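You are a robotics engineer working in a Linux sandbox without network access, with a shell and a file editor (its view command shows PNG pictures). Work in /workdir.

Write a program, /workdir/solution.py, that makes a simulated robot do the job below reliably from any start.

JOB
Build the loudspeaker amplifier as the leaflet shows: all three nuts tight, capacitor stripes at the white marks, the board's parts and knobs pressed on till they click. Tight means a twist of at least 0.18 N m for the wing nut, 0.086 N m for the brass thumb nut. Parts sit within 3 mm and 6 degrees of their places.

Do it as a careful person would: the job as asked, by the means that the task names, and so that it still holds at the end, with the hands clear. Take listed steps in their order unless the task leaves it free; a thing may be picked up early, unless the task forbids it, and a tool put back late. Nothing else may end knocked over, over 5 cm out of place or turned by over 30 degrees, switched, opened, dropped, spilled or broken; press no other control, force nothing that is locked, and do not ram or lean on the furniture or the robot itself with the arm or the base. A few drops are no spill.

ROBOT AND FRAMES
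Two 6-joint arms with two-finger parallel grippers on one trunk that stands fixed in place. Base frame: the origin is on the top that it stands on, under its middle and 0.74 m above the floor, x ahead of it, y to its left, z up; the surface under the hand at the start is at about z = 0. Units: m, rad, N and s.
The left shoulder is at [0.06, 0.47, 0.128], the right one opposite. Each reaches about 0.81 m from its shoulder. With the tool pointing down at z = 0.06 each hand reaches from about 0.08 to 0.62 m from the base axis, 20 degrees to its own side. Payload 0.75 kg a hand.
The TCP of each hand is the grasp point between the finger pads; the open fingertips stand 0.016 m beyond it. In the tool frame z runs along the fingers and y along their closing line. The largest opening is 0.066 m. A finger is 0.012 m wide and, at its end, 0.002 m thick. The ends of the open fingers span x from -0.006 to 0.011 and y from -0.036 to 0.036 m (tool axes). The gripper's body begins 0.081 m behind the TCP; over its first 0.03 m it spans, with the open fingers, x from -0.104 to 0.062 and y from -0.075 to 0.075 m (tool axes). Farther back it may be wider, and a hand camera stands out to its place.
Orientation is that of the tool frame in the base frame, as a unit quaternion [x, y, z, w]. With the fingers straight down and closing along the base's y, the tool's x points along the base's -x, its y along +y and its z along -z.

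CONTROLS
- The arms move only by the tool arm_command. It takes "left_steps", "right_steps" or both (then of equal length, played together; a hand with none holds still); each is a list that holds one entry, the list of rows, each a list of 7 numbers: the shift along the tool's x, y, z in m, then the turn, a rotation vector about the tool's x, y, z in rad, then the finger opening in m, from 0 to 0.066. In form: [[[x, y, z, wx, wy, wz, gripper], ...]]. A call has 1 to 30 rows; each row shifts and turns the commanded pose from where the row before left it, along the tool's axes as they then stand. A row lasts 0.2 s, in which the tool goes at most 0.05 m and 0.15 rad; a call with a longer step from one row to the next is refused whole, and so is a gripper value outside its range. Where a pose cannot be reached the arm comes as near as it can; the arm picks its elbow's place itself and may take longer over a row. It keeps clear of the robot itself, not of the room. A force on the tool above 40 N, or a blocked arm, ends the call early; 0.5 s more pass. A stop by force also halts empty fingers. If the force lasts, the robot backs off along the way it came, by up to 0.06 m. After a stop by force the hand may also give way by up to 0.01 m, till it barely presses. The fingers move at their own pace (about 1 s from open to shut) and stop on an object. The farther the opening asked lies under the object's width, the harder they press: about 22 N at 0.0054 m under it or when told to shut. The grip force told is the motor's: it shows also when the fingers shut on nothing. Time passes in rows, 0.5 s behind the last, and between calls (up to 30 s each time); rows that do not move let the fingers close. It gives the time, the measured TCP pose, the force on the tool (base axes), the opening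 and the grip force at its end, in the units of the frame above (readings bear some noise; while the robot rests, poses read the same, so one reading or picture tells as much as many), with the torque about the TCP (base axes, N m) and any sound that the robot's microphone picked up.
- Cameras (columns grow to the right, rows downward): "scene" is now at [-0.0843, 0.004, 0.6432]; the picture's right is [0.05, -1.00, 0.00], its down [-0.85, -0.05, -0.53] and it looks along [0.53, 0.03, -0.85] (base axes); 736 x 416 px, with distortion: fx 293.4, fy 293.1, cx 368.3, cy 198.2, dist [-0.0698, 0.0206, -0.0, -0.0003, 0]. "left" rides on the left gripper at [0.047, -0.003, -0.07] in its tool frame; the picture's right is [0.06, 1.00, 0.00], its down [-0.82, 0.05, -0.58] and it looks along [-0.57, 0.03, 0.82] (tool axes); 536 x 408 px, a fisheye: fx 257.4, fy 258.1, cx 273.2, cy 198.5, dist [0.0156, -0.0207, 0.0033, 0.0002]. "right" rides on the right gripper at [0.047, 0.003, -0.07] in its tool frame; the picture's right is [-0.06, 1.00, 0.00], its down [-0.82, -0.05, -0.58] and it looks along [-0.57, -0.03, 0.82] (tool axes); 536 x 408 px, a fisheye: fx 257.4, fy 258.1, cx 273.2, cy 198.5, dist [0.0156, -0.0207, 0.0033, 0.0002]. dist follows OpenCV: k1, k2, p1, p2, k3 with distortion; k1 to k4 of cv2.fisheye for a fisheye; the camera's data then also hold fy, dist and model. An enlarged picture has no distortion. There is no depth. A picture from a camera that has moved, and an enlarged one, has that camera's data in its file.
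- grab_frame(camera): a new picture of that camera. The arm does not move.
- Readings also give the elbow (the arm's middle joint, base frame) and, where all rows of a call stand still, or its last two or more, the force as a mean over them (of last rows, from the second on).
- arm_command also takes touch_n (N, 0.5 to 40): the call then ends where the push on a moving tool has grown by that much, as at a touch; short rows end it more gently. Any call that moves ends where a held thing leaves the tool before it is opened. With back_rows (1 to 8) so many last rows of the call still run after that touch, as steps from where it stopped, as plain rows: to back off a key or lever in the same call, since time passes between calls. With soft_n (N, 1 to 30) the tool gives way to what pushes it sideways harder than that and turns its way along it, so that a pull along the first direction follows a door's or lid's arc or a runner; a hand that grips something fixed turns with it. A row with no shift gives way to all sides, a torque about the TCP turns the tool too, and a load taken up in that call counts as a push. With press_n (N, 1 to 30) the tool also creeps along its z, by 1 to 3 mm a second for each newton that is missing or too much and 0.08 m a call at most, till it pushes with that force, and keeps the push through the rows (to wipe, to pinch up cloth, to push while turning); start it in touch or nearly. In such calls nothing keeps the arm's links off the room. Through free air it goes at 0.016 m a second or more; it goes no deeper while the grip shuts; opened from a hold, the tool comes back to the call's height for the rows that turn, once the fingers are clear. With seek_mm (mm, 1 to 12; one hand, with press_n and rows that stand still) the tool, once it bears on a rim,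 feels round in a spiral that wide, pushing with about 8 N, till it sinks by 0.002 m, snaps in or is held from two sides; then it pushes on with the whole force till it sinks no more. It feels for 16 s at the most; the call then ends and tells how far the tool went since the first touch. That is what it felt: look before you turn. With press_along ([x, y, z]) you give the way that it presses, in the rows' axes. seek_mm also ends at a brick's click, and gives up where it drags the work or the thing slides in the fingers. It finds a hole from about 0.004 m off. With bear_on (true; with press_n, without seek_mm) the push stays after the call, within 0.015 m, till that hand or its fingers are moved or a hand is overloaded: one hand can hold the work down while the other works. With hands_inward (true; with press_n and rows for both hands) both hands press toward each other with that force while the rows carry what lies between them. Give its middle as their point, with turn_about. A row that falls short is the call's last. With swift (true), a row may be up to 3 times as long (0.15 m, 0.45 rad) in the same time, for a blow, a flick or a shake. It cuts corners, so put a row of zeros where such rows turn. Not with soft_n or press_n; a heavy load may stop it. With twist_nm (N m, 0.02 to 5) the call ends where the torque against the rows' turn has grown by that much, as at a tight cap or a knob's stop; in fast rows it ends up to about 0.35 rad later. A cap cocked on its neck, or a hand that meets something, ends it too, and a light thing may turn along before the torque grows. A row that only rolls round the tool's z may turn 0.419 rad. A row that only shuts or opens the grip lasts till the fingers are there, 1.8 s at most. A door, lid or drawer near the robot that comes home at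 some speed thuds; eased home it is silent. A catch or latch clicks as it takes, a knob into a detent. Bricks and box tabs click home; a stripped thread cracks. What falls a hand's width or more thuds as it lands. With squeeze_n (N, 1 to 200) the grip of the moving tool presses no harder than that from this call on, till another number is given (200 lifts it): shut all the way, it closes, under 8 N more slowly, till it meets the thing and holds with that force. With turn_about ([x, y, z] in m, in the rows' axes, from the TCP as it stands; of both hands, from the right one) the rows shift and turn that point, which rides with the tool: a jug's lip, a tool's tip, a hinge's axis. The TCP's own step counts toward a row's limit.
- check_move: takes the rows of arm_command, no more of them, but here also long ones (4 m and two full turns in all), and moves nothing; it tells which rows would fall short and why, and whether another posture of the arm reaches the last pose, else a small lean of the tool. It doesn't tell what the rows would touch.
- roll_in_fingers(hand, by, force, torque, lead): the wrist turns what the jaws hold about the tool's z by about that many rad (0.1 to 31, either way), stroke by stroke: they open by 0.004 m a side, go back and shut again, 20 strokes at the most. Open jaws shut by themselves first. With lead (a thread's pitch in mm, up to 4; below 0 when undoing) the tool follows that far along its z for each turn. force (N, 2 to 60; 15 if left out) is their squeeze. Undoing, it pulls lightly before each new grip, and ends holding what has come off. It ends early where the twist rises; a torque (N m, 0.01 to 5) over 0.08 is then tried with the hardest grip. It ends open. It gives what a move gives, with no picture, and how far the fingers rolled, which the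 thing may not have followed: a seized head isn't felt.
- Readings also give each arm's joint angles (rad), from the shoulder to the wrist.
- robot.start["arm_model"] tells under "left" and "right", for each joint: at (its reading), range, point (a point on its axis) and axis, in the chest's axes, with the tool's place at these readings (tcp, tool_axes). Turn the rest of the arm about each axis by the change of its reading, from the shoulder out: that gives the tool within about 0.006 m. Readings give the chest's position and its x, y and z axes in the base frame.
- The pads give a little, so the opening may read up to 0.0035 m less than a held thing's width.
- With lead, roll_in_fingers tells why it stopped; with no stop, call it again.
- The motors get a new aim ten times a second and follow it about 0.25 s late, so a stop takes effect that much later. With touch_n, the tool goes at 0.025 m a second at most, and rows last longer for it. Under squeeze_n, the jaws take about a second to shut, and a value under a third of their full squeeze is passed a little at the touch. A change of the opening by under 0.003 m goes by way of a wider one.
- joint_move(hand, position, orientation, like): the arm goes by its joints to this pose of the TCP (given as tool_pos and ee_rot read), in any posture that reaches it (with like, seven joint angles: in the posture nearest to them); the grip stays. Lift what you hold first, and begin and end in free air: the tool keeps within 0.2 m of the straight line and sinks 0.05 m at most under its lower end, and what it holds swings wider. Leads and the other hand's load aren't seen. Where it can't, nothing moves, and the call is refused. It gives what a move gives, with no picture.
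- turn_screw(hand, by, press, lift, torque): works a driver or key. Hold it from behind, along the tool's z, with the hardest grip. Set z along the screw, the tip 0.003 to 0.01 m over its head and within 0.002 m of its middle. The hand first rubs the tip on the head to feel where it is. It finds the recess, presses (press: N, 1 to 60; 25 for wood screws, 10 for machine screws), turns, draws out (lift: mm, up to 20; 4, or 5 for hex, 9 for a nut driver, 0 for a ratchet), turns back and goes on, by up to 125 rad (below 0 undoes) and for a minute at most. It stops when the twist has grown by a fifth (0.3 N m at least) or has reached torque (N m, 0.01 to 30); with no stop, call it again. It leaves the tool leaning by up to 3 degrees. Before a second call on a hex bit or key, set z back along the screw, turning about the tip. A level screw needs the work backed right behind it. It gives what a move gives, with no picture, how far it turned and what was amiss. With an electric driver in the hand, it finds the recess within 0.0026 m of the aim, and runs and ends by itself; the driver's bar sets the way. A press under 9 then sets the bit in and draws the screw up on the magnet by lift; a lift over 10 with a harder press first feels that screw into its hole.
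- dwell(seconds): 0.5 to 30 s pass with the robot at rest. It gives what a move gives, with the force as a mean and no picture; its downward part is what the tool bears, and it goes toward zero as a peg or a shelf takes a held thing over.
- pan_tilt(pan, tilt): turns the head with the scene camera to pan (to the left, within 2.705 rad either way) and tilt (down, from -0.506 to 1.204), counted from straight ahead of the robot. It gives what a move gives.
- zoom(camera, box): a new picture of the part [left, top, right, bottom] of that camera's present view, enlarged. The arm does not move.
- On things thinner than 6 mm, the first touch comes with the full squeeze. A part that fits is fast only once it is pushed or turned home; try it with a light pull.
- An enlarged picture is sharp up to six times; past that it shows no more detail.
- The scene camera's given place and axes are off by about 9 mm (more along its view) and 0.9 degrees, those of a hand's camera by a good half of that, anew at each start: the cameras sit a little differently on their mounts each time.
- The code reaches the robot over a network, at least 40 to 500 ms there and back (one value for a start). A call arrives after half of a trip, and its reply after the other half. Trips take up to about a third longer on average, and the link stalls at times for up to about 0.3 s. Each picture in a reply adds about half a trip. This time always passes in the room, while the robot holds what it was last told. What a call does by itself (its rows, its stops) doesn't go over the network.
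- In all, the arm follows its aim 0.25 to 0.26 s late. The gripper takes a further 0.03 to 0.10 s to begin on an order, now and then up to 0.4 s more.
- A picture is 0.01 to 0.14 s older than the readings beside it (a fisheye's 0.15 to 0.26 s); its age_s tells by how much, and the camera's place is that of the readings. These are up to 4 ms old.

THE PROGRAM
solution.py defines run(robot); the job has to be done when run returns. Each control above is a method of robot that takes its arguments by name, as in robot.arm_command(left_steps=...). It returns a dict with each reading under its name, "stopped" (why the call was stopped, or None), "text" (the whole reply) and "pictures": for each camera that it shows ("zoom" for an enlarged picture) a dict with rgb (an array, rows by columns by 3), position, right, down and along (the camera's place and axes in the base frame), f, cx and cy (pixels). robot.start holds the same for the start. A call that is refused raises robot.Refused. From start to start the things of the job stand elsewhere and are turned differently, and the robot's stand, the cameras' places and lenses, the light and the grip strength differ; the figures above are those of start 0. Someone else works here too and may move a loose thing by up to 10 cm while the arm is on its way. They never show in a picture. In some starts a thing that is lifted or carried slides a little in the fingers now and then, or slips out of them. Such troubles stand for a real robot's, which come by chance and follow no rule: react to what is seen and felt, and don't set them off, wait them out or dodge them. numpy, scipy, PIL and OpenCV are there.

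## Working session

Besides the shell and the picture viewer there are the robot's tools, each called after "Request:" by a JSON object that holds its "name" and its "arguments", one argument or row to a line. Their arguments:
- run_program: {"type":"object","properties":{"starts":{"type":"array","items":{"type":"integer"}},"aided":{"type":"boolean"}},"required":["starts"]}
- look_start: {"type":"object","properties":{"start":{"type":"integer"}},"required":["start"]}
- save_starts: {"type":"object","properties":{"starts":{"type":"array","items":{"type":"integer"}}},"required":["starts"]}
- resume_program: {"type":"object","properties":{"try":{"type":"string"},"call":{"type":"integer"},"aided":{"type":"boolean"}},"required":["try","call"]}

Start 0 reads:
time: 0.0
left_tool_pos: [0.3461, 0.063, 0.2105]
left_ee_rot: [0.004, 1.0, 0.007, -0.005]
left_ft_force: [0.8, -0.1, 0.3]
left_wrist_torque: [-0.03, -0.03, -0.02]
left_width: 0.0664
left_gripper_force: 0.1
left_joint angles: [0.958, 0.545, 0.0, 0.838, 0.0, 1.777, 0.951]
left_elbow: [0.1798, 0.3016, 0.356]
right_tool_pos: [0.3457, -0.2342, 0.2501]
right_ee_rot: [-0.001, 1.0, -0.004, -0.004]
right_ft_force: [0.2, -0.7, -0.8]
right_wrist_torque: [0.01, -0.01, 0.03]
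right_width: 0.0659
right_gripper_force: 0.1
right_joint angles: [0.691, 0.047, 0.0, 1.44, -0.002, 1.667, 0.689]
right_elbow: [0.1164, -0.4246, 0.4256]
chest position: [-0.0001, -0.0002, 0.128]
chest axes: [[1.0, -0.0002, 0.0], [0.0002, 1.0, 0.0], [0.0, 0.0, 1.0]]
head pan, tilt: [0.054, 1.011]
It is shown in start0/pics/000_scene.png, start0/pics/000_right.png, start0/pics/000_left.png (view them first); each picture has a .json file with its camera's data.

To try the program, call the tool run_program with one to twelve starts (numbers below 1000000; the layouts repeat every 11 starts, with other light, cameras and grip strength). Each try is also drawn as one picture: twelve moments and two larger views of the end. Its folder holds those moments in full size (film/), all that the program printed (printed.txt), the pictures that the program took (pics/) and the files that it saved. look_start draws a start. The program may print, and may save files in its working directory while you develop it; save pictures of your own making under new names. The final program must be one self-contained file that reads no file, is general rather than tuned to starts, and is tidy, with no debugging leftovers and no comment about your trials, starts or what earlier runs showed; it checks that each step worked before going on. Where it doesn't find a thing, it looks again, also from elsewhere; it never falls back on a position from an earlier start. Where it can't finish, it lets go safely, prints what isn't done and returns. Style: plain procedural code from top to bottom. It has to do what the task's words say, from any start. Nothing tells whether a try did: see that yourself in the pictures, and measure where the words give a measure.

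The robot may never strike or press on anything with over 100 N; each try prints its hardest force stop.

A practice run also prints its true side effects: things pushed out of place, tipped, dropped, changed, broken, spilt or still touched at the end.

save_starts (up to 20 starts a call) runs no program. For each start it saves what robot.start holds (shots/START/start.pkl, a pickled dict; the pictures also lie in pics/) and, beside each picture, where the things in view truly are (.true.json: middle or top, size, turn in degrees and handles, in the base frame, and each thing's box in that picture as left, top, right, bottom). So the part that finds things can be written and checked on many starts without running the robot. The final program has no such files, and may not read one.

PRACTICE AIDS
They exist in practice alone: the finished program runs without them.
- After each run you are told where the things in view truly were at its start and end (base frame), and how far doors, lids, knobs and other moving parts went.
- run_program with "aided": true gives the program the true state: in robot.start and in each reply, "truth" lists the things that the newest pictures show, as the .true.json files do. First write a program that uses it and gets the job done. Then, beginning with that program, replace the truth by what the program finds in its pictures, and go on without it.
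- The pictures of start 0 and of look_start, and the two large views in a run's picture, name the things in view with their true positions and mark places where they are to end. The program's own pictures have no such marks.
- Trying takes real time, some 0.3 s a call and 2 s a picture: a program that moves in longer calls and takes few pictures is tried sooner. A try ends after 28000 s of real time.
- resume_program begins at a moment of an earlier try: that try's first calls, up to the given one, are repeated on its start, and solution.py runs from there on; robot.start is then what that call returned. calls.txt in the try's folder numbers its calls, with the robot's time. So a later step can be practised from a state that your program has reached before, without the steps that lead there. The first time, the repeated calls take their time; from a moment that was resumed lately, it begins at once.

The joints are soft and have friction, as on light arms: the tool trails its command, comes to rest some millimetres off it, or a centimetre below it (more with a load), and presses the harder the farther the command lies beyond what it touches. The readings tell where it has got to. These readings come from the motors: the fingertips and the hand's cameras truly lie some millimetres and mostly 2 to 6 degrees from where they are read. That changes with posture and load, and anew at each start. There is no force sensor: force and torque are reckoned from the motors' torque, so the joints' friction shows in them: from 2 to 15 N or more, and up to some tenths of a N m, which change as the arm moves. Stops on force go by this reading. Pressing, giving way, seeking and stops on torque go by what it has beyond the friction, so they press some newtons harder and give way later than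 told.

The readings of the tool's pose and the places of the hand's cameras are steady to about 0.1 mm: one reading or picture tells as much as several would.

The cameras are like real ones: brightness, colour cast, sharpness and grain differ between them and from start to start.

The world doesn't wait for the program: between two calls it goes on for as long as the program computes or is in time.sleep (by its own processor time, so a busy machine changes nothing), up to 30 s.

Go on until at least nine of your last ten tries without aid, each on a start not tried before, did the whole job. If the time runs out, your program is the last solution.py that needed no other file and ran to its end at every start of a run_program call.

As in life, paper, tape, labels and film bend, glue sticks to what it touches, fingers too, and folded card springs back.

```bash
cd /workdir; ls -laR . | head -50; for f in start0/pics/*.json; do echo $f; cat $f; echo; done; nproc; free -g; python3 -c "import cv2, numpy, scipy; print(cv2.__version__, numpy.__version__, scipy.__version__)"; pip list 2>/dev/null
```

```text
.:
total 16
drwxr-xr-x  4 agent agent 4096 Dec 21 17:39 .
drwxr-xr-x 22 root  root  4096 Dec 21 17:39 ..
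drwxr-xr-x  2 agent agent 4096 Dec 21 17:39 pics
drwxr-xr-x  3 agent agent 4096 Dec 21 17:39 start0

./pics:
total 8
drwxr-xr-x 2 agent agent 4096 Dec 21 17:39 .
drwxr-xr-x 4 agent agent 4096 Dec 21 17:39 ..

./start0:
total 12
drwxr-xr-x 3 agent agent 4096 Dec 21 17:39 .
drwxr-xr-x 4 agent agent 4096 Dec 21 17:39 ..
drwxr-xr-x 2 agent agent 4096 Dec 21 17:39 pics

./start0/pics:
total 1036
drwxr-xr-x 2 agent agent   4096 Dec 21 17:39 .
drwxr-xr-x 3 agent agent   4096 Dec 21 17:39 ..
-rw-r--r-- 1 agent agent    273 Jan  1  1970 000_left.json
-rw-r--r-- 1 agent agent 316652 Jan  1  1970 000_left.png
-rw-r--r-- 1 agent agent    277 Jan  1  1970 000_right.json
-rw-r--r-- 1 agent agent 312816 Jan  1  1970 000_right.png
-rw-r--r-- 1 agent agent    275 Jan  1  1970 000_scene.json
-rw-r--r-- 1 agent agent 401505 Jan  1  1970 000_scene.png
start0/pics/000_left.json
{"position": [0.2998, 0.0594, 0.2811], "right": [-0.0528, 0.9985, 0.0142], "down": [0.8225, 0.0353, 0.5677], "along": [0.5663, 0.0417, -0.8231], "f": 257.4, "cx": 273.2, "cy": 198.5, "fy": 258.1, "dist": [0.0156, -0.0207, 0.0033, 0.0002], "model": "fisheye", "age_s": 0.22}
start0/pics/000_right.json
{"position": [0.2992, -0.2308, 0.3195], "right": [0.0584, 0.9983, -0.0098], "down": [0.8212, -0.0424, 0.5691], "along": [0.5676, -0.0414, -0.8222], "f": 257.4, "cx": 273.2, "cy": 198.5, "fy": 258.1, "dist": [0.0156, -0.0207, 0.0033, 0.0002], "model": "fisheye", "age_s": 0.195}
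start0/pics/000_scene.json
{"position": [-0.0843, 0.004, 0.6432], "right": [0.0533, -0.9986, 0.0], "down": [-0.8463, -0.0452, -0.5309], "along": [0.5301, 0.0283, -0.8475], "f": 293.4, "cx": 368.3, "cy": 198.2, "fy": 293.1, "dist": [-0.0698, 0.0206, -0.0, -0.0003, 0], "model": "radial", "age_s": 0.031}
2
               total        used        free      shared  buff/cache   available
Mem:               3           0           3           0           0           3
Swap:              0           0           0
4.12.0 2.3.5 1.16.1
```

View /workdir/start0/pics/000_scene.png

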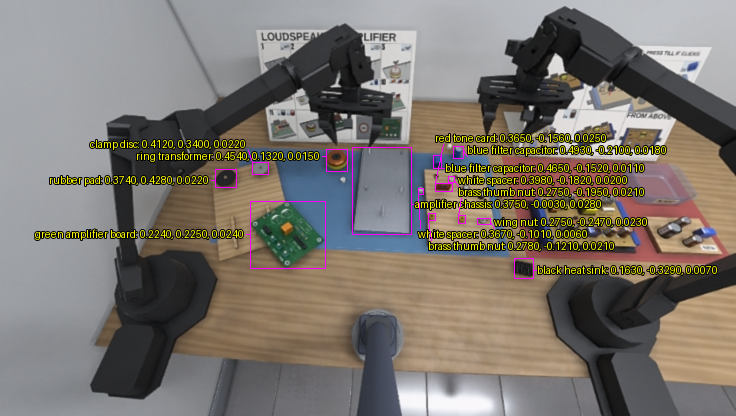

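View /workdir/start0/pics/000_right.png

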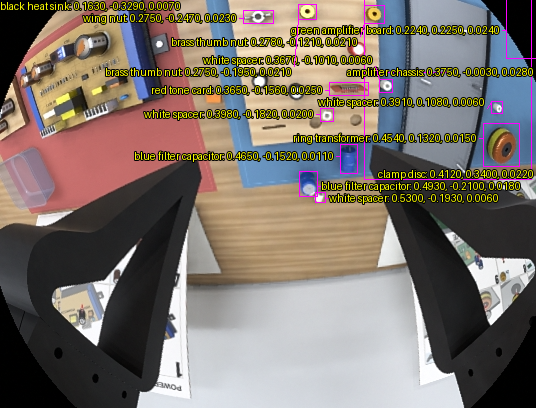

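View /workdir/start0/pics/000_left.png

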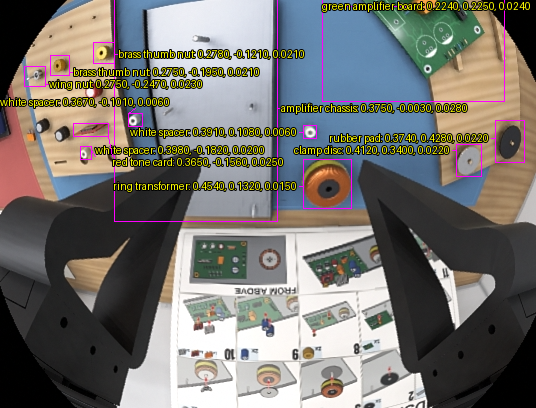

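Request:
{"name": "save_starts", "arguments": {
  "starts": [0,1,2,3,4,5,6,7,8,9,10]
}}

```text
shots/0: start.pkl, pics/000_scene.true.json, pics/000_right.true.json, pics/000_left.true.json
shots/1: start.pkl, pics/000_scene.true.json, pics/000_right.true.json, pics/000_left.true.json
shots/2: start.pkl, pics/000_scene.true.json, pics/000_right.true.json, pics/000_left.true.json
shots/3: start.pkl, pics/000_scene.true.json, pics/000_right.true.json, pics/000_left.true.json
shots/4: start.pkl, pics/000_scene.true.json, pics/000_right.true.json, pics/000_left.true.json
shots/5: start.pkl, pics/000_scene.true.json, pics/000_right.true.json, pics/000_left.true.json
shots/6: start.pkl, pics/000_scene.true.json, pics/000_right.true.json, pics/000_left.true.json
shots/7: start.pkl, pics/000_scene.true.json, pics/000_right.true.json, pics/000_left.true.json
shots/8: start.pkl, pics/000_scene.true.json, pics/000_right.true.json, pics/000_left.true.json
shots/9: start.pkl, pics/000_scene.true.json, pics/000_right.true.json, pics/000_left.true.json
shots/10: start.pkl, pics/000_scene.true.json, pics/000_right.true.json, pics/000_left.true.json
```

```bash
cd /workdir; ls -R shots | head -30; cat shots/0/pics/*scene.true.json; python3 -c "
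import pickle
d=pickle.load(open('shots/0/start.pkl','rb'))
for k,v in d.items():
    if k!='pictures': print(k,':',v)
print({k:list(v.keys()) for k,v in d['pictures'].items()})
"
```

```text
shots:
0
1
10
2
3
4
5
6
7
8
9

shots/0:
pics
start.pkl

shots/0/pics:
000_left.json
000_left.png
000_left.true.json
000_right.json
000_right.png
000_right.true.json
000_scene.json
000_scene.png
000_scene.true.json

shots/1:
pics
{"time_s": 0.0, "things": [{"name": "amplifier chassis", "centre": [0.375, -0.003, 0.028], "size": [0.27, 0.14, 0.055], "yaw": -1.0, "tilt": 0, "foot_top_z": [0.0, 0.055], "box": [352, 147, 411, 234]}, {"name": "rubber pad", "centre": [0.374, 0.428, 0.022], "size": [0.056, 0.056, 0.003], "yaw": -67.0, "tilt": 0, "foot_top_z": [0.02, 0.023], "box": [215, 169, 236, 187]}, {"name": "ring transformer", "centre": [0.454, 0.132, 0.015], "size": [0.058, 0.058, 0.03], "yaw": 179.0, "tilt": 0, "foot_top_z": [0.0, 0.03], "box": [326, 149, 347, 171]}, {"name": "clamp disc", "centre": [0.412, 0.34, 0.022], "size": [0.044, 0.044, 0.003], "yaw": -67.0, "tilt": 0, "foot_top_z": [0.02, 0.023], "box": [252, 162, 268, 174]}, {"name": "green amplifier board", "centre": [0.224, 0.225, 0.024], "size": [0.15, 0.11, 0.022], "yaw": -133.0, "tilt": 9, "foot_top_z": [0.0, 0.049], "box": [250, 201, 325, 268]}, {"name": "white spacer", "centre": [0.391, 0.108, 0.006], "size": [0.012, 0.012, 0.012], "yaw": -73.0, "tilt": 0, "foot_top_z": [0.0, 0.012]}, {"name": "white spacer", "centre": [0.367, -0.101, 0.006], "size": [0.012, 0.012, 0.012], "yaw": 85.0, "tilt": 0, "foot_top_z": [0.0, 0.012], "box": [418, 188, 423, 194]}, {"name": "white spacer", "centre": [0.398, -0.182, 0.02], "size": [0.012, 0.012, 0.012], "yaw": -150.0, "tilt": 0, "foot_top_z": [0.014, 0.026], "box": [448, 176, 454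, 182]}, {"name": "white spacer", "centre": [0.53, -0.193, 0.006], "size": [0.012, 0.012, 0.012], "yaw": 69.0, "tilt": 90, "foot_top_z": [-0.002, 0.013]}, {"name": "wing nut", "centre": [0.275, -0.247, 0.023], "size": [0.032, 0.014, 0.017], "yaw": -90.0, "tilt": 0, "foot_top_z": [0.014, 0.031], "box": [477, 218, 490, 224]}, {"name": "brass thumb nut", "centre": [0.278, -0.121, 0.021], "size": [0.016, 0.016, 0.013], "yaw": -94.0, "tilt": 0, "foot_top_z": [0.014, 0.027], "box": [428, 213, 435, 220]}, {"name": "blue filter capacitor", "centre": [0.465, -0.152, 0.011], "size": [0.022, 0.022, 0.036], "yaw": 89.0, "tilt": 90, "foot_top_z": [-0.002, 0.024], "box": [433, 155, 441, 168]}, {"name": "brass thumb nut", "centre": [0.275, -0.195, 0.021], "size": [0.016, 0.016, 0.013], "yaw": -90.0, "tilt": 0, "foot_top_z": [0.014, 0.027], "box": [458, 215, 465, 223]}, {"name": "blue filter capacitor", "centre": [0.493, -0.21, 0.018], "size": [0.022, 0.022, 0.036], "yaw": -150.0, "tilt": 0, "foot_top_z": [0.0, 0.036], "box": [453, 146, 463, 158]}, {"name": "black heat sink", "centre": [0.163, -0.329, 0.007], "size": [0.036, 0.014, 0.036], "yaw": -100.0, "tilt": 90, "foot_top_z": [0.0, 0.014], "box": [514, 258, 533, 278]}, {"name": "red tone card", "centre": [0.365, -0.156, 0.025], "size": [0.038, 0.006, 0.034], "yaw": -90.0, "tilt": 0, "foot_top_z": [0.008, 0.042], "box": [435, 183, 452, 191]}]}stopped : None
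text : time: 0.0
left_tool_pos: [0.3461, 0.063, 0.2105]
left_ee_rot: [0.004, 1.0, 0.007, -0.005]
left_ft_force: [0.8, -0.1, 0.3]
left_wrist_torque: [-0.03, -0.03, -0.02]
left_width: 0.0664
left_gripper_force: 0.1
left_joint angles: [0.958, 0.545, 0.0, 0.838, 0.0, 1.777, 0.951]
left_elbow: [0.1798, 0.3016, 0.356]
right_tool_pos: [0.3457, -0.2342, 0.2501]
right_ee_rot: [-0.001, 1.0, -0.004, -0.004]
right_ft_force: [0.2, -0.7, -0.8]
right_wrist_torque: [0.01, -0.01, 0.03]
right_width: 0.0659
right_gripper_force: 0.1
right_joint angles: [0.691, 0.047, 0.0, 1.44, -0.002, 1.667, 0.689]
right_elbow: [0.1164, -0.4246, 0.4256]
chest position: [-0.0001, -0.0002, 0.128]
chest axes: [[1.0, -0.0002, 0.0], [0.0002, 1.0, 0.0], [0.0, 0.0, 1.0]]
head pan, tilt: [0.054, 1.011]
time : 0.0
left_tool_pos : [0.3461, 0.063, 0.2105]
left_ee_rot : [0.004, 1.0, 0.007, -0.005]
left_ft_force : [0.8, -0.1, 0.3]
left_wrist_torque : [-0.03, -0.03, -0.02]
left_width : 0.0664
left_gripper_force : 0.1
left_joint angles : [0.958, 0.545, 0.0, 0.838, 0.0, 1.777, 0.951]
left_elbow : [0.1798, 0.3016, 0.356]
right_tool_pos : [0.3457, -0.2342, 0.2501]
right_ee_rot : [-0.001, 1.0, -0.004, -0.004]
right_ft_force : [0.2, -0.7, -0.8]
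right_wrist_torque : [0.01, -0.01, 0.03]
right_width : 0.0659
right_gripper_force : 0.1
right_joint angles : [0.691, 0.047, 0.0, 1.44, -0.002, 1.667, 0.689]
right_elbow : [0.1164, -0.4246, 0.4256]
chest position : [-0.0001, -0.0002, 0.128]
chest axes : [[1.0, -0.0002, 0.0], [0.0002, 1.0, 0.0], [0.0, 0.0, 1.0]]
head pan, tilt : [0.054, 1.011]
arm_model : {'left': {'at': [0.95784, 0.54437, 0.0, 0.83828, 0.00052, 1.77692, 0.95051], 'range': [[-3.05433, 3.05433], [-1.81514, 1.22173], [0.0, 0.0], [0.03491, 3.10669], [-3.05433, 3.05433], [-1.8326, 2.19911], [-3.05433, 3.05433]], 'point': [[0.06, 0.47, -0.048], [0.06, 0.47, 0.0], [0.06, 0.47, 0.0], [0.1787, 0.3013, 0.2258], [0.2917, 0.1405, 0.2633], [0.3482, 0.0602, 0.282], [0.3471, 0.0617, 0.1772]], 'axis': [[0.0, 0.0, -1.0], [0.818, 0.5753, 0.0], [0.0, 0.0, 0.0], [0.818, 0.5753, 0.0], [-0.5651, 0.8035, -0.1871], [0.818, 0.5752, -0.0006], [0.0107, -0.0143, 0.9998]], 'slides': [False, False, False, False, False, False, False], 'tcp': [0.3461, 0.0631, 0.0823], 'tool_axes': [[-0.9999, 0.0066, 0.01], [0.0067, 0.9999, 0.0142], [-0.01, 0.0143, -0.9998]]}, 'right': {'at': [0.69115, 0.04765, 0.0, 1.43972, -0.00122, 1.66661, 0.68853], 'range': [[-3.05433, 3.05433], [-1.81514, 1.22173], [0.0, 0.0], [0.03491, 3.10669], [-3.05433, 3.05433], [-1.8326, 2.19911], [-3.05433, 3.05433]], 'point': [[0.06, -0.47, -0.048], [0.06, -0.47, 0.0], [0.06, -0.47, 0.0], [0.1168, -0.423, 0.2969], [0.2704, -0.2959, 0.3135], [0.3472, -0.2324, 0.3219], [0.3463, -0.2333, 0.2171]], 'axis': [[0.0, 0.0, 1.0], [-0.6375, 0.7705, 0.0], [0.0, 0.0, 0.0], [-0.6375, 0.7705, 0.0], [0.7678, 0.6353, 0.0833], [-0.6374, 0.7705, -0.0013], [-0.0087, -0.0089, -0.9999]], 'slides': [False, False, False, False, False, False, False], 'tcp': [0.3455, -0.2342, 0.1221], 'tool_axes': [[-1.0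, -0.0017, 0.0079], [-0.0018, 1.0, -0.0089], [-0.0079, -0.0089, -0.9999]]}}
{'scene': ['position', 'right', 'down', 'along', 'f', 'cx', 'cy', 'fy', 'dist', 'model', 'age_s', 'rgb'], 'right': ['position', 'right', 'down', 'along', 'f', 'cx', 'cy', 'fy', 'dist', 'model', 'age_s', 'rgb'], 'left': ['position', 'right', 'down', 'along', 'f', 'cx', 'cy', 'fy', 'dist', 'model', 'age_s', 'rgb']}
```

```bash
cd /workdir; cat > show_truth.py <<'E'
import json,sys,glob
for s in sys.argv[1:]:
    seen={}
    for c in ['scene','left','right']:
        for t in json.load(open(f'shots/{s}/pics/000_{c}.true.json'))['things']:
            seen[(t['name'],tuple(t['centre']))]=t
    print('---',s)
    for k in sorted(seen):
        t=seen[k]; print('  %-24s'%t['name'],t['centre'],t['size'],t['yaw'],t['tilt'],t['foot_top_z'],{a:b for a,b in t.items() if a not in('name','centre','size','yaw','tilt','foot_top_z','box')} or '')
E
python3 show_truth.py 0 1 2 3 4 5 6 7 8 9 10
python3 -c "
import cv2,numpy as np
ims=[cv2.imread(f'shots/{s}/pics/000_scene.png') for s in range(11)]
ims.append(ims[0]*0)
for k in range(2):
    cv2.imwrite(f'pics/m{k}.png',np.vstack([np.hstack(ims[6*k+2*i:6*k+2*i+2]) for i in range(3)]))
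"
```

```text
--- 0
  amplifier chassis        [0.375, -0.003, 0.028] [0.27, 0.14, 0.055] -1.0 0 [0.0, 0.055] 
  black heat sink          [0.163, -0.329, 0.007] [0.036, 0.014, 0.036] -100.0 90 [0.0, 0.014] 
  blue filter capacitor    [0.465, -0.152, 0.011] [0.022, 0.022, 0.036] 89.0 90 [-0.002, 0.024] 
  blue filter capacitor    [0.493, -0.21, 0.018] [0.022, 0.022, 0.036] -150.0 0 [0.0, 0.036] 
  brass thumb nut          [0.275, -0.195, 0.021] [0.016, 0.016, 0.013] -90.0 0 [0.014, 0.027] 
  brass thumb nut          [0.278, -0.121, 0.021] [0.016, 0.016, 0.013] -94.0 0 [0.014, 0.027] 
  clamp disc               [0.412, 0.34, 0.022] [0.044, 0.044, 0.003] -67.0 0 [0.02, 0.023] 
  green amplifier board    [0.224, 0.225, 0.024] [0.15, 0.11, 0.022] -133.0 9 [0.0, 0.049] 
  red tone card            [0.365, -0.156, 0.025] [0.038, 0.006, 0.034] -90.0 0 [0.008, 0.042] 
  ring transformer         [0.454, 0.132, 0.015] [0.058, 0.058, 0.03] 179.0 0 [0.0, 0.03] 
  rubber pad               [0.374, 0.428, 0.022] [0.056, 0.056, 0.003] -67.0 0 [0.02, 0.023] 
  white spacer             [0.367, -0.101, 0.006] [0.012, 0.012, 0.012] 85.0 0 [0.0, 0.012] 
  white spacer             [0.391, 0.108, 0.006] [0.012, 0.012, 0.012] -73.0 0 [0.0, 0.012] 
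  white spacer             [0.398, -0.182, 0.02] [0.012, 0.012, 0.012] -150.0 0 [0.014, 0.026] 
  white spacer             [0.53, -0.193, 0.006] [0.012, 0.012, 0.012] 69.0 90 [-0.002, 0.013] 
  wing nut                 [0.275, -0.247, 0.023] [0.032, 0.014, 0.017] -90.0 0 [0.014, 0.031] 
--- 1
  amplifier chassis        [0.202, 0.058, 0.028] [0.27, 0.14, 0.055] -90.0 0 [0.0, 0.055] 
  black heat sink          [0.071, -0.24, 0.007] [0.036, 0.014, 0.036] 126.0 90 [0.0, 0.014] 
  blue filter capacitor    [0.368, -0.037, 0.018] [0.022, 0.022, 0.036] 150.0 0 [0.0, 0.036] 
  blue filter capacitor    [0.427, -0.194, 0.026] [0.022, 0.022, 0.036] -92.0 0 [0.008, 0.044] 
  brass thumb nut          [0.085, 0.0, 0.007] [0.016, 0.016, 0.013] 147.0 0 [0.0, 0.013] 
  brass thumb nut          [0.292, -0.19, 0.021] [0.016, 0.016, 0.013] -92.0 0 [0.014, 0.027] 
  clamp disc               [0.422, 0.286, 0.022] [0.044, 0.044, 0.003] -102.0 0 [0.02, 0.023] 
  green amplifier board    [0.263, 0.37, 0.029] [0.15, 0.11, 0.022] -102.0 0 [0.018, 0.04] 
  red tone card            [0.383, -0.153, 0.025] [0.038, 0.006, 0.034] -92.0 0 [0.008, 0.042] 
  ring transformer         [0.343, 0.262, 0.023] [0.058, 0.058, 0.03] -5.0 0 [0.008, 0.038] 
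  rubber pad               [0.442, 0.38, 0.022] [0.056, 0.056, 0.003] -102.0 0 [0.02, 0.023] 
  white spacer             [0.14, -0.149, 0.006] [0.012, 0.012, 0.012] 107.0 0 [0.0, 0.012] 
  white spacer             [0.149, -0.179, 0.006] [0.012, 0.012, 0.012] 82.0 0 [0.0, 0.012] 
  white spacer             [0.374, 0.051, 0.006] [0.012, 0.012, 0.012] -20.0 0 [0.0, 0.012] 
  white spacer             [0.401, -0.352, 0.006] [0.012, 0.012, 0.012] 174.0 0 [0.0, 0.012] 
  wing nut                 [0.25, -0.236, 0.023] [0.032, 0.014, 0.017] -67.0 0 [0.014, 0.031] 
--- 2
  amplifier chassis        [0.301, -0.002, 0.028] [0.27, 0.14, 0.055] 1.0 0 [0.0, 0.055] 
  black heat sink          [0.351, -0.329, 0.007] [0.036, 0.014, 0.036] 72.0 90 [0.0, 0.014] 
  blue filter capacitor    [0.466, -0.22, 0.018] [0.022, 0.022, 0.036] -43.0 0 [0.0, 0.036] 
  blue filter capacitor    [0.475, -0.065, 0.018] [0.022, 0.022, 0.036] -94.0 0 [0.0, 0.036] 
  brass thumb nut          [0.239, -0.129, 0.021] [0.016, 0.016, 0.013] 30.0 0 [0.014, 0.027] 
  brass thumb nut          [0.258, -0.19, 0.021] [0.016, 0.016, 0.013] -88.0 0 [0.014, 0.027] 
  clamp disc               [0.319, 0.21, 0.022] [0.044, 0.044, 0.003] -101.0 0 [0.02, 0.023] 
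  green amplifier board    [0.035, 0.245, 0.021] [0.15, 0.11, 0.022] 42.0 7 [0.0, 0.043] 
  red tone card            [0.346, -0.147, 0.025] [0.038, 0.006, 0.034] -88.0 0 [0.008, 0.042] 
  ring transformer         [0.552, 0.369, 0.015] [0.058, 0.058, 0.03] 33.0 0 [0.0, 0.03] 
  rubber pad               [0.336, 0.305, 0.022] [0.056, 0.056, 0.003] -101.0 0 [0.02, 0.023] 
  white spacer             [0.158, -0.213, 0.006] [0.012, 0.012, 0.012] -32.0 0 [0.0, 0.012] 
  white spacer             [0.188, -0.331, 0.006] [0.012, 0.012, 0.012] 179.0 0 [0.0, 0.012] 
  white spacer             [0.428, -0.161, 0.006] [0.012, 0.012, 0.012] -103.0 90 [-0.003, 0.014] 
  white spacer             [0.476, 0.131, 0.006] [0.012, 0.012, 0.012] 47.0 0 [0.0, 0.012] 
  wing nut                 [0.263, -0.263, 0.023] [0.032, 0.014, 0.017] 69.0 0 [0.014, 0.031] 
--- 3
  amplifier chassis        [0.305, 0.057, 0.028] [0.27, 0.14, 0.055] -85.0 0 [0.0, 0.055] 
  black heat sink          [0.123, -0.144, 0.007] [0.036, 0.014, 0.036] 105.0 90 [0.0, 0.014] 
  blue filter capacitor    [0.41, -0.195, 0.026] [0.022, 0.022, 0.036] -90.0 0 [0.008, 0.044] 
  blue filter capacitor    [0.41, -0.143, 0.026] [0.022, 0.022, 0.036] -90.0 0 [0.008, 0.044] 
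  brass thumb nut          [0.093, -0.046, 0.007] [0.016, 0.016, 0.013] -11.0 0 [0.0, 0.013] 
  brass thumb nut          [0.275, -0.184, 0.021] [0.016, 0.016, 0.013] -22.0 0 [0.014, 0.027] 
  clamp disc               [0.443, 0.262, 0.022] [0.044, 0.044, 0.003] -90.0 0 [0.02, 0.023] 
  green amplifier board    [0.226, 0.304, 0.03] [0.15, 0.11, 0.022] -107.0 15 [0.0, 0.06] 
  red tone card            [0.365, -0.156, 0.025] [0.038, 0.006, 0.034] -90.0 0 [0.008, 0.042] 
  ring transformer         [0.585, 0.399, 0.015] [0.058, 0.058, 0.03] 93.0 0 [0.0, 0.03] 
  rubber pad               [0.443, 0.358, 0.022] [0.056, 0.056, 0.003] -90.0 0 [0.02, 0.023] 
  white spacer             [0.181, -0.047, 0.006] [0.012, 0.012, 0.012] 84.0 0 [0.0, 0.012] 
  white spacer             [0.421, -0.031, 0.006] [0.012, 0.012, 0.012] -16.0 0 [0.0, 0.012] 
  white spacer             [0.469, 0.025, 0.006] [0.012, 0.012, 0.012] -175.0 0 [0.0, 0.012] 
  white spacer             [0.514, -0.327, 0.006] [0.012, 0.012, 0.012] -118.0 0 [0.0, 0.012] 
  wing nut                 [0.18, -0.274, 0.009] [0.032, 0.014, 0.017] -180.0 0 [0.0, 0.017] 
--- 4
  amplifier chassis        [0.291, 0.113, 0.028] [0.27, 0.14, 0.055] -3.0 0 [0.0, 0.055] 
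  black heat sink          [0.116, -0.069, 0.007] [0.036, 0.014, 0.036] 68.0 90 [0.0, 0.014] 
  blue filter capacitor    [0.469, -0.09, 0.018] [0.022, 0.022, 0.036] 163.0 0 [0.0, 0.036] 
  blue filter capacitor    [0.475, -0.012, 0.018] [0.022, 0.022, 0.036] -6.0 0 [0.0, 0.036] 
  brass thumb nut          [0.231, -0.095, 0.021] [0.016, 0.016, 0.013] -81.0 5 [0.014, 0.028] 
  brass thumb nut          [0.285, -0.165, 0.021] [0.016, 0.016, 0.013] -23.0 0 [0.014, 0.027] 
  clamp disc               [0.393, 0.268, 0.022] [0.044, 0.044, 0.003] -88.0 0 [0.02, 0.023] 
  green amplifier board    [0.106, 0.276, 0.021] [0.15, 0.11, 0.022] 4.0 7 [0.0, 0.041] 
  red tone card            [0.365, -0.106, 0.025] [0.038, 0.006, 0.034] -90.0 0 [0.008, 0.042] 
  ring transformer         [0.321, 0.313, 0.023] [0.058, 0.058, 0.03] -88.0 0 [0.008, 0.038] 
  rubber pad               [0.389, 0.364, 0.022] [0.056, 0.056, 0.003] -88.0 0 [0.02, 0.023] 
  white spacer             [0.073, 0.078, 0.006] [0.012, 0.012, 0.012] 83.0 0 [0.0, 0.012] 
  white spacer             [0.204, -0.007, 0.006] [0.012, 0.012, 0.012] -67.0 0 [0.0, 0.012] 
  white spacer             [0.328, -0.273, 0.006] [0.012, 0.012, 0.012] 37.0 0 [0.0, 0.012] 
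  white spacer             [0.529, -0.141, 0.006] [0.012, 0.012, 0.012] 31.0 0 [0.0, 0.012] 
  wing nut                 [0.303, -0.205, 0.023] [0.032, 0.014, 0.017] 117.0 0 [0.014, 0.031] 
--- 5
  amplifier chassis        [0.289, 0.029, 0.028] [0.27, 0.14, 0.055] 176.0 0 [0.0, 0.055] 
  black heat sink          [0.416, -0.3, 0.007] [0.036, 0.014, 0.036] 166.0 90 [0.0, 0.014] 
  blue filter capacitor    [0.4, -0.139, 0.026] [0.022, 0.022, 0.036] -92.0 0 [0.008, 0.044] 
  blue filter capacitor    [0.488, -0.058, 0.018] [0.022, 0.022, 0.036] -70.0 0 [0.0, 0.036] 
  brass thumb nut          [0.263, -0.186, 0.021] [0.016, 0.016, 0.013] -92.0 0 [0.014, 0.027] 
  brass thumb nut          [0.265, -0.134, 0.021] [0.016, 0.016, 0.013] -92.0 0 [0.014, 0.027] 
  clamp disc               [0.443, 0.26, 0.022] [0.044, 0.044, 0.003] -90.0 0 [0.02, 0.023] 
  green amplifier board    [0.198, 0.218, 0.022] [0.15, 0.11, 0.022] 53.0 8 [0.0, 0.044] 
  red tone card            [0.354, -0.151, 0.025] [0.038, 0.006, 0.034] -92.0 0 [0.008, 0.042] 
  ring transformer         [0.562, 0.359, 0.015] [0.058, 0.058, 0.03] -58.0 0 [0.0, 0.03] 
  rubber pad               [0.443, 0.356, 0.022] [0.056, 0.056, 0.003] -90.0 0 [0.02, 0.023] 
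  white spacer             [0.032, -0.102, 0.006] [0.012, 0.012, 0.012] -148.0 0 [0.0, 0.012] 
  white spacer             [0.128, -0.299, 0.006] [0.012, 0.012, 0.012] 126.0 0 [0.0, 0.012] 
  white spacer             [0.341, -0.191, 0.02] [0.012, 0.012, 0.012] 120.0 0 [0.014, 0.026] 
  white spacer             [0.411, -0.193, 0.02] [0.012, 0.012, 0.012] -44.0 0 [0.014, 0.026] 
  wing nut                 [0.251, -0.286, 0.009] [0.032, 0.014, 0.017] 64.0 0 [0.0, 0.017] 
--- 6
  amplifier chassis        [0.259, 0.022, 0.028] [0.27, 0.14, 0.055] 3.0 0 [0.0, 0.055] 
  black heat sink          [0.448, -0.03, 0.007] [0.036, 0.014, 0.036] -141.0 90 [0.0, 0.014] 
  blue filter capacitor    [0.461, -0.119, 0.018] [0.022, 0.022, 0.036] 13.0 0 [0.0, 0.036] 
  blue filter capacitor    [0.486, -0.166, 0.018] [0.022, 0.022, 0.036] -34.0 0 [0.0, 0.036] 
  brass thumb nut          [0.232, -0.125, 0.021] [0.016, 0.016, 0.013] -172.0 0 [0.014, 0.027] 
  brass thumb nut          [0.275, -0.195, 0.021] [0.016, 0.016, 0.013] -90.0 0 [0.014, 0.027] 
  clamp disc               [0.409, 0.245, 0.022] [0.044, 0.044, 0.003] -94.0 0 [0.02, 0.023] 
  green amplifier board    [0.199, 0.269, 0.029] [0.15, 0.11, 0.022] 179.0 11 [0.008, 0.05] 
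  red tone card            [0.365, -0.156, 0.025] [0.038, 0.006, 0.034] -90.0 0 [0.008, 0.042] 
  ring transformer         [0.332, 0.361, 0.023] [0.058, 0.058, 0.03] 167.0 0 [0.008, 0.038] 
  rubber pad               [0.416, 0.341, 0.022] [0.056, 0.056, 0.003] -94.0 0 [0.02, 0.023] 
  white spacer             [0.127, -0.08, 0.006] [0.012, 0.012, 0.012] -127.0 0 [0.0, 0.012] 
  white spacer             [0.145, 0.18, 0.006] [0.012, 0.012, 0.012] 132.0 0 [0.0, 0.012] 
  white spacer             [0.16, -0.088, 0.006] [0.012, 0.012, 0.012] -107.0 0 [0.0, 0.012] 
  white spacer             [0.19, -0.249, 0.006] [0.012, 0.012, 0.012] -79.0 90 [-0.002, 0.013] 
  wing nut                 [0.249, -0.302, 0.009] [0.032, 0.014, 0.017] -42.0 0 [0.0, 0.017] 
--- 7
  amplifier chassis        [0.275, 0.055, 0.028] [0.27, 0.14, 0.055] -90.0 0 [0.0, 0.055] 
  black heat sink          [0.085, -0.17, 0.007] [0.036, 0.014, 0.036] -3.0 90 [0.0, 0.014] 
  blue filter capacitor    [0.432, -0.082, 0.011] [0.022, 0.022, 0.036] -3.0 90 [-0.002, 0.024] 
  blue filter capacitor    [0.462, -0.194, 0.011] [0.022, 0.022, 0.036] 89.0 90 [-0.004, 0.026] 
  brass thumb nut          [0.125, -0.071, 0.007] [0.016, 0.016, 0.013] -115.0 0 [0.0, 0.013] 
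  brass thumb nut          [0.241, -0.187, 0.021] [0.016, 0.016, 0.013] 163.0 0 [0.014, 0.027] 
  clamp disc               [0.39, 0.326, 0.022] [0.044, 0.044, 0.003] -70.0 0 [0.02, 0.023] 
  green amplifier board    [0.198, 0.29, 0.029] [0.15, 0.11, 0.022] -87.0 0 [0.018, 0.04] 
  red tone card            [0.365, -0.156, 0.025] [0.038, 0.006, 0.034] -90.0 0 [0.008, 0.042] 
  ring transformer         [0.438, 0.08, 0.015] [0.058, 0.058, 0.03] 155.0 0 [0.0, 0.03] 
  rubber pad               [0.357, 0.417, 0.022] [0.056, 0.056, 0.003] -70.0 0 [0.02, 0.023] 
  white spacer             [0.321, -0.196, 0.02] [0.012, 0.012, 0.012] 130.0 0 [0.014, 0.026] 
  white spacer             [0.475, -0.263, 0.006] [0.012, 0.012, 0.012] 145.0 0 [0.0, 0.012] 
  white spacer             [0.475, -0.001, 0.006] [0.012, 0.012, 0.012] -112.0 0 [0.0, 0.012] 
  white spacer             [0.549, -0.235, 0.006] [0.012, 0.012, 0.012] -129.0 0 [0.0, 0.012] 
  wing nut                 [0.243, -0.297, 0.009] [0.032, 0.014, 0.017] 77.0 0 [0.0, 0.017] 
--- 8
  amplifier chassis        [0.28, 0.08, 0.028] [0.27, 0.14, 0.055] 178.0 0 [0.0, 0.055] 
  black heat sink          [0.117, -0.198, 0.007] [0.036, 0.014, 0.036] -116.0 90 [0.0, 0.014] 
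  blue filter capacitor    [0.458, -0.054, 0.018] [0.022, 0.022, 0.036] 13.0 0 [0.0, 0.036] 
  blue filter capacitor    [0.474, -0.195, 0.011] [0.022, 0.022, 0.036] 91.0 90 [-0.002, 0.024] 
  brass thumb nut          [0.228, -0.169, 0.021] [0.016, 0.016, 0.013] 85.0 5 [0.014, 0.028] 
  brass thumb nut          [0.275, -0.195, 0.021] [0.016, 0.016, 0.013] -90.0 0 [0.014, 0.027] 
  clamp disc               [0.437, 0.239, 0.022] [0.044, 0.044, 0.003] -92.0 0 [0.02, 0.023] 
  green amplifier board    [0.161, 0.309, 0.021] [0.15, 0.11, 0.022] 52.0 8 [0.0, 0.043] 
  red tone card            [0.365, -0.156, 0.025] [0.038, 0.006, 0.034] -90.0 0 [0.008, 0.042] 
  ring transformer         [0.409, 0.48, 0.015] [0.058, 0.058, 0.03] 148.0 0 [0.0, 0.03] 
  rubber pad               [0.44, 0.335, 0.022] [0.056, 0.056, 0.003] -92.0 0 [0.02, 0.023] 
  white spacer             [0.064, -0.244, 0.006] [0.012, 0.012, 0.012] 103.0 0 [0.0, 0.012] 
  white spacer             [0.207, -0.306, 0.006] [0.012, 0.012, 0.012] -156.0 0 [0.0, 0.012] 
  white spacer             [0.326, -0.233, 0.02] [0.012, 0.012, 0.012] 19.0 0 [0.014, 0.026] 
  white spacer             [0.396, -0.141, 0.02] [0.012, 0.012, 0.012] -76.0 0 [0.014, 0.026] 
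  wing nut                 [0.275, -0.247, 0.023] [0.032, 0.014, 0.017] -90.0 0 [0.014, 0.031] 
--- 9
  amplifier chassis        [0.288, 0.147, 0.028] [0.27, 0.14, 0.055] -91.0 0 [0.0, 0.055] 
  black heat sink          [0.446, 0.21, 0.007] [0.036, 0.014, 0.036] -158.0 90 [0.0, 0.014] 
  blue filter capacitor    [0.41, -0.095, 0.026] [0.022, 0.022, 0.036] -90.0 0 [0.008, 0.044] 
  blue filter capacitor    [0.41, -0.043, 0.026] [0.022, 0.022, 0.036] -90.0 0 [0.008, 0.044] 
  brass thumb nut          [0.165, -0.099, 0.007] [0.016, 0.016, 0.013] 66.0 0 [0.0, 0.013] 
  brass thumb nut          [0.234, -0.07, 0.021] [0.016, 0.016, 0.013] -47.0 5 [0.014, 0.028] 
  clamp disc               [0.429, 0.424, 0.022] [0.044, 0.044, 0.003] -82.0 0 [0.02, 0.023] 
  green amplifier board    [0.251, 0.449, 0.029] [0.15, 0.11, 0.022] -82.0 0 [0.018, 0.04] 
  red tone card            [0.365, -0.056, 0.025] [0.038, 0.006, 0.034] -90.0 0 [0.008, 0.042] 
  ring transformer         [0.608, 0.489, 0.015] [0.058, 0.058, 0.03] -31.0 0 [0.0, 0.03] 
  rubber pad               [0.416, 0.519, 0.022] [0.056, 0.056, 0.003] -82.0 0 [0.02, 0.023] 
  white spacer             [0.058, 0.066, 0.006] [0.012, 0.012, 0.012] 73.0 0 [0.0, 0.012] 
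  white spacer             [0.119, -0.17, 0.006] [0.012, 0.012, 0.012] 27.0 0 [0.0, 0.012] 
  white spacer             [0.188, 0.187, 0.006] [0.012, 0.012, 0.012] 55.0 0 [0.0, 0.012] 
  white spacer             [0.215, -0.036, 0.02] [0.012, 0.012, 0.012] 89.0 0 [0.014, 0.026] 
  wing nut                 [0.236, -0.243, 0.009] [0.032, 0.014, 0.017] -150.0 0 [0.0, 0.017] 
--- 10
  amplifier chassis        [0.298, 0.057, 0.028] [0.27, 0.14, 0.055] -74.0 0 [0.0, 0.055] 
  black heat sink          [0.144, -0.063, 0.007] [0.036, 0.014, 0.036] -6.0 90 [0.0, 0.014] 
  blue filter capacitor    [0.41, -0.195, 0.026] [0.022, 0.022, 0.036] -90.0 0 [0.008, 0.044] 
  blue filter capacitor    [0.41, -0.143, 0.026] [0.022, 0.022, 0.036] -90.0 0 [0.008, 0.044] 
  brass thumb nut          [0.08, -0.01, 0.007] [0.016, 0.016, 0.013] -119.0 0 [0.0, 0.013] 
  brass thumb nut          [0.212, -0.164, 0.021] [0.016, 0.016, 0.013] -61.0 0 [0.014, 0.027] 
  clamp disc               [0.432, 0.291, 0.022] [0.044, 0.044, 0.003] -88.0 0 [0.02, 0.023] 
  green amplifier board    [0.234, 0.313, 0.029] [0.15, 0.11, 0.022] 13.0 0 [0.018, 0.04] 
  red tone card            [0.365, -0.156, 0.025] [0.038, 0.006, 0.034] -90.0 0 [0.008, 0.042] 
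  ring transformer         [0.561, 0.357, 0.015] [0.058, 0.058, 0.03] 85.0 0 [0.0, 0.03] 
  rubber pad               [0.429, 0.387, 0.022] [0.056, 0.056, 0.003] -88.0 0 [0.02, 0.023] 
  white spacer             [0.3, -0.31, 0.006] [0.012, 0.012, 0.012] 63.0 0 [0.0, 0.012] 
  white spacer             [0.469, 0.066, 0.006] [0.012, 0.012, 0.012] 12.0 0 [0.0, 0.012] 
  white spacer             [0.478, -0.087, 0.006] [0.012, 0.012, 0.012] -156.0 0 [0.0, 0.012] 
  white spacer             [0.5, -0.27, 0.006] [0.012, 0.012, 0.012] 140.0 0 [0.0, 0.012] 
  wing nut                 [0.19, -0.297, 0.009] [0.032, 0.014, 0.017] 127.0 0 [0.0, 0.017] 
```

View /workdir/pics/m0.png

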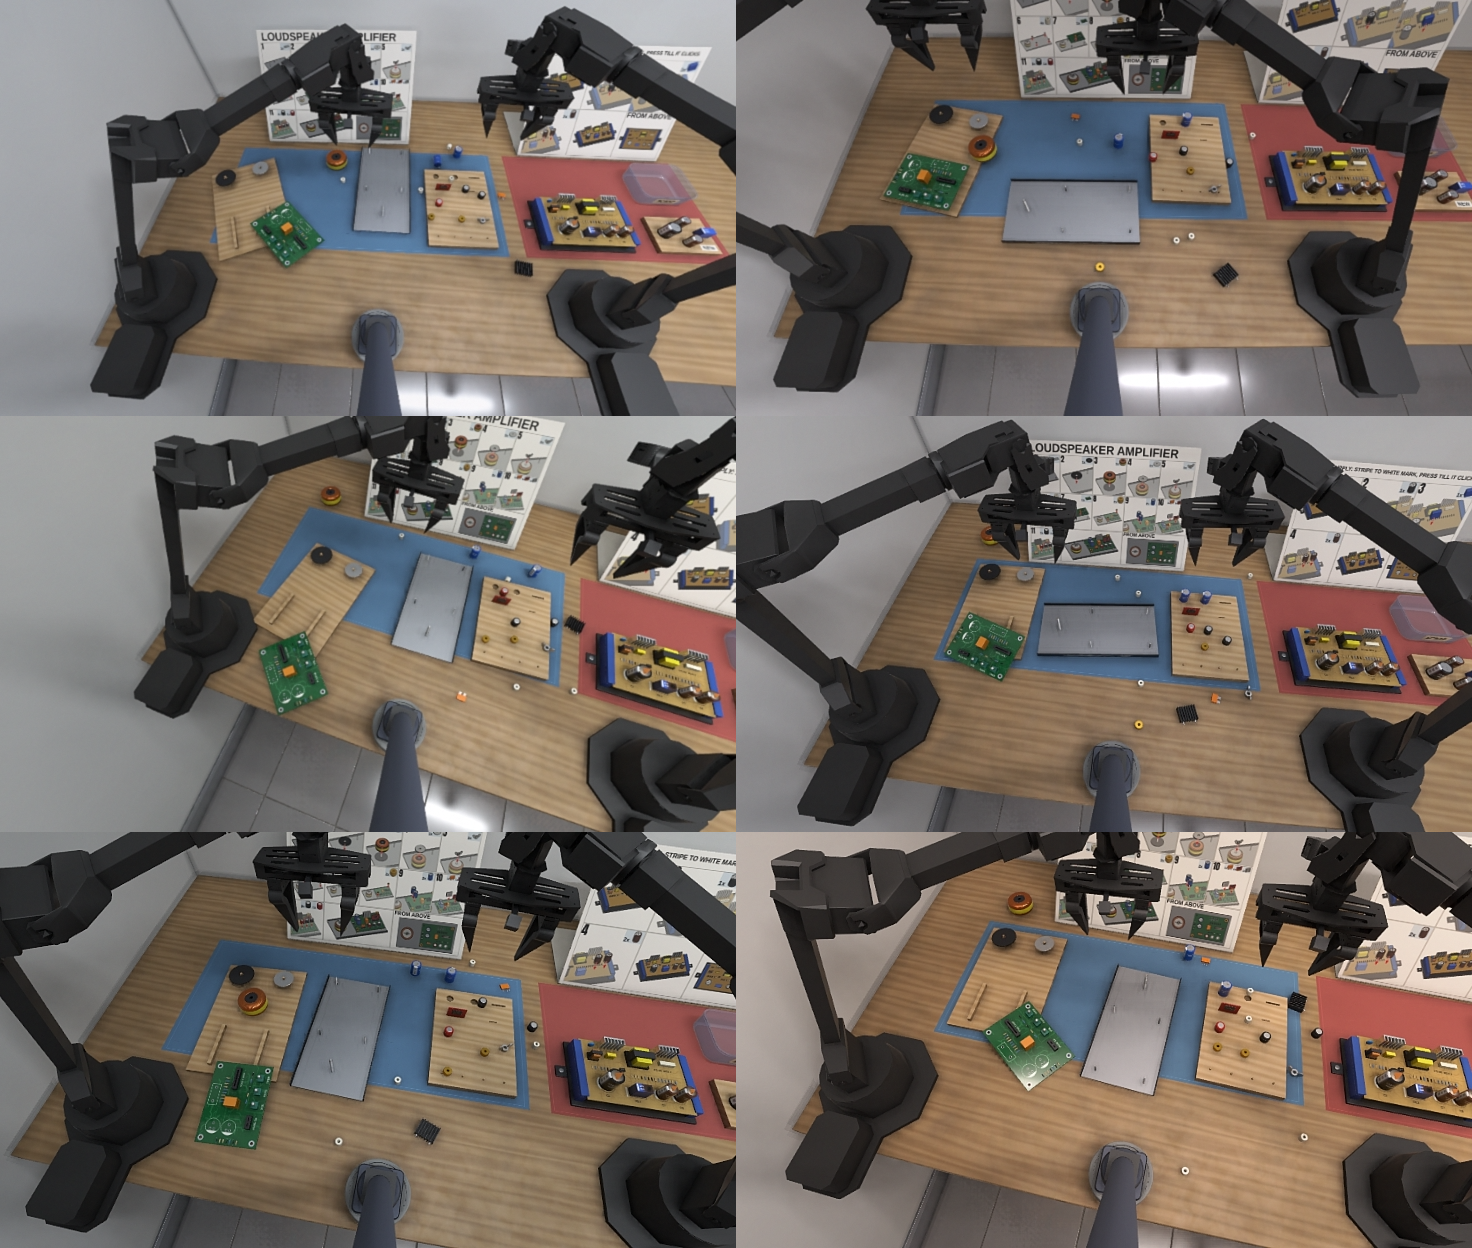

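View /workdir/pics/m1.png

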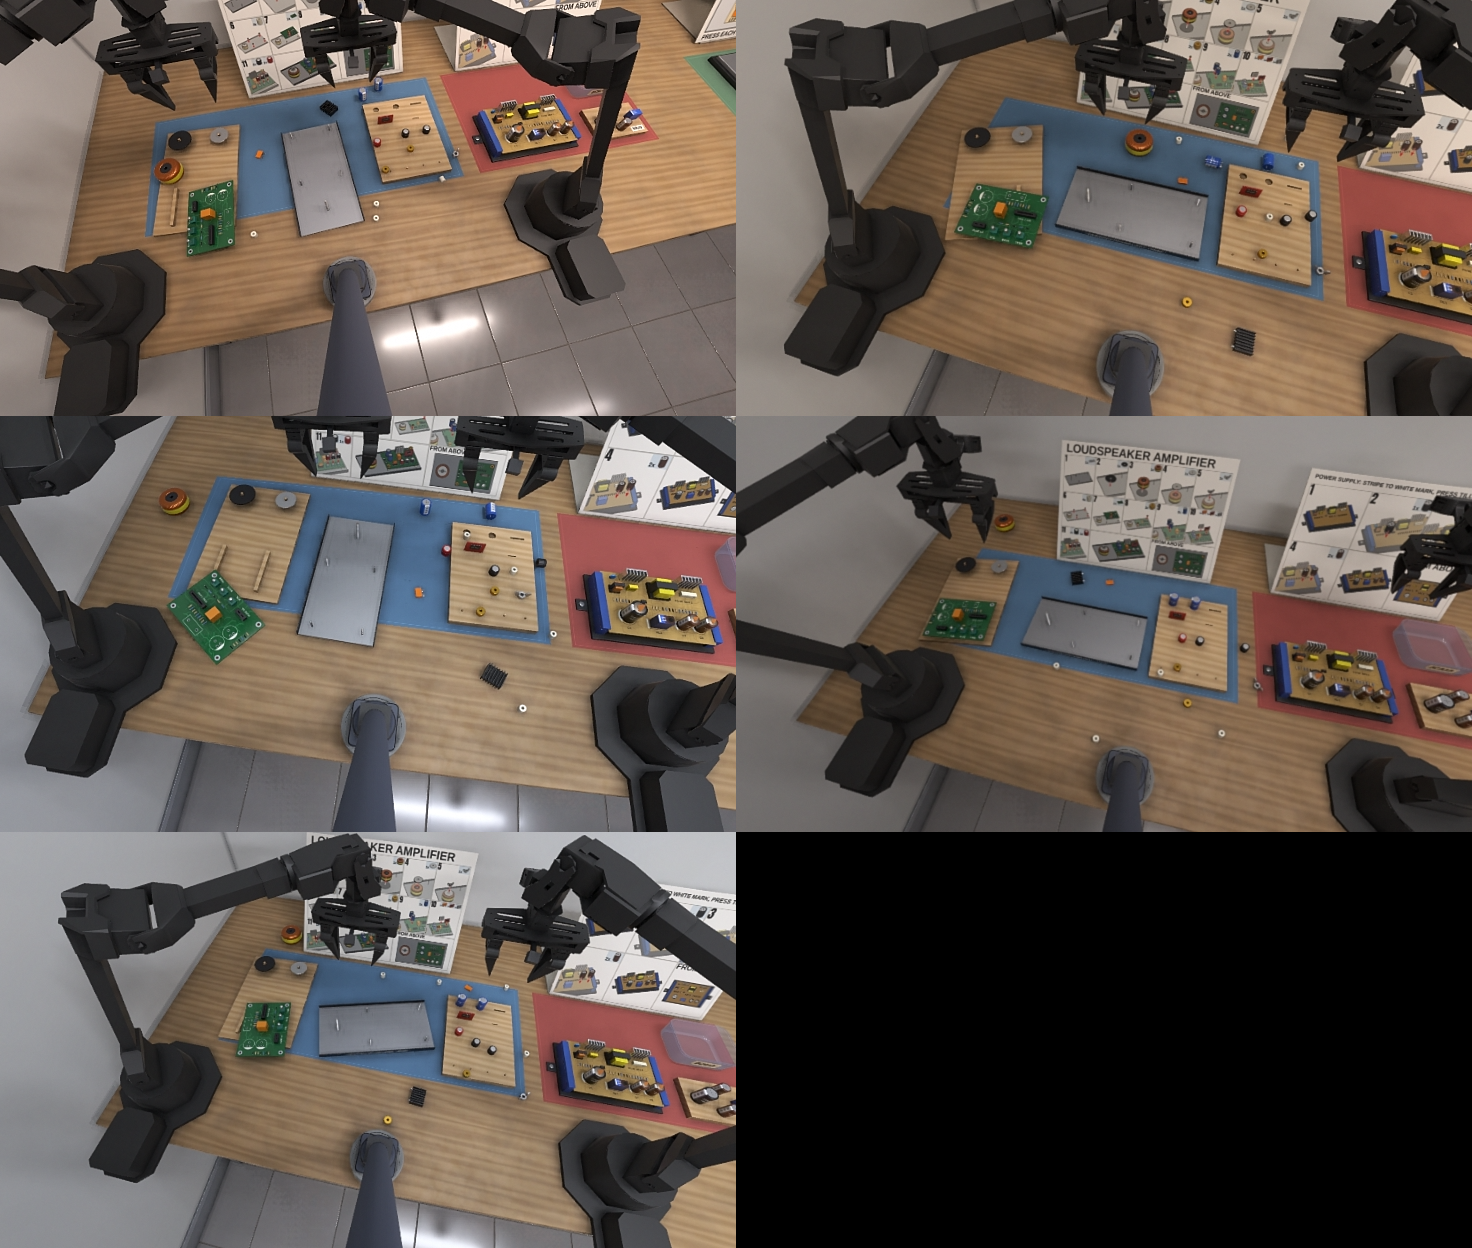

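```bash
cd /workdir; cat > solution.py <<'E'
import numpy as np, cv2
def run(robot):
    def z(name, box, cam='scene'):
        r = robot.zoom(camera=cam, box=box)
        p = r['pictures']['zoom']
        print(name, p['rgb'].shape, {k:v for k,v in p.items() if k!='rgb'})
        cv2.imwrite(name+'.png', p['rgb'][:,:,::-1])
        return r
    r=z('leaf', [315,18,510,172])
    print(r['text'])
    z('l1',[318,30,420,95]); z('l2',[405,35,507,105]); z('l3',[318,80,420,150]); z('l4',[400,95,502,170])
    z('tray',[400,170,530,280]); z('chas',[275,150,415,260]); z('left',[175,90,295,235])
    print(robot.start['truth'])
E
```

```text
(no output)
```

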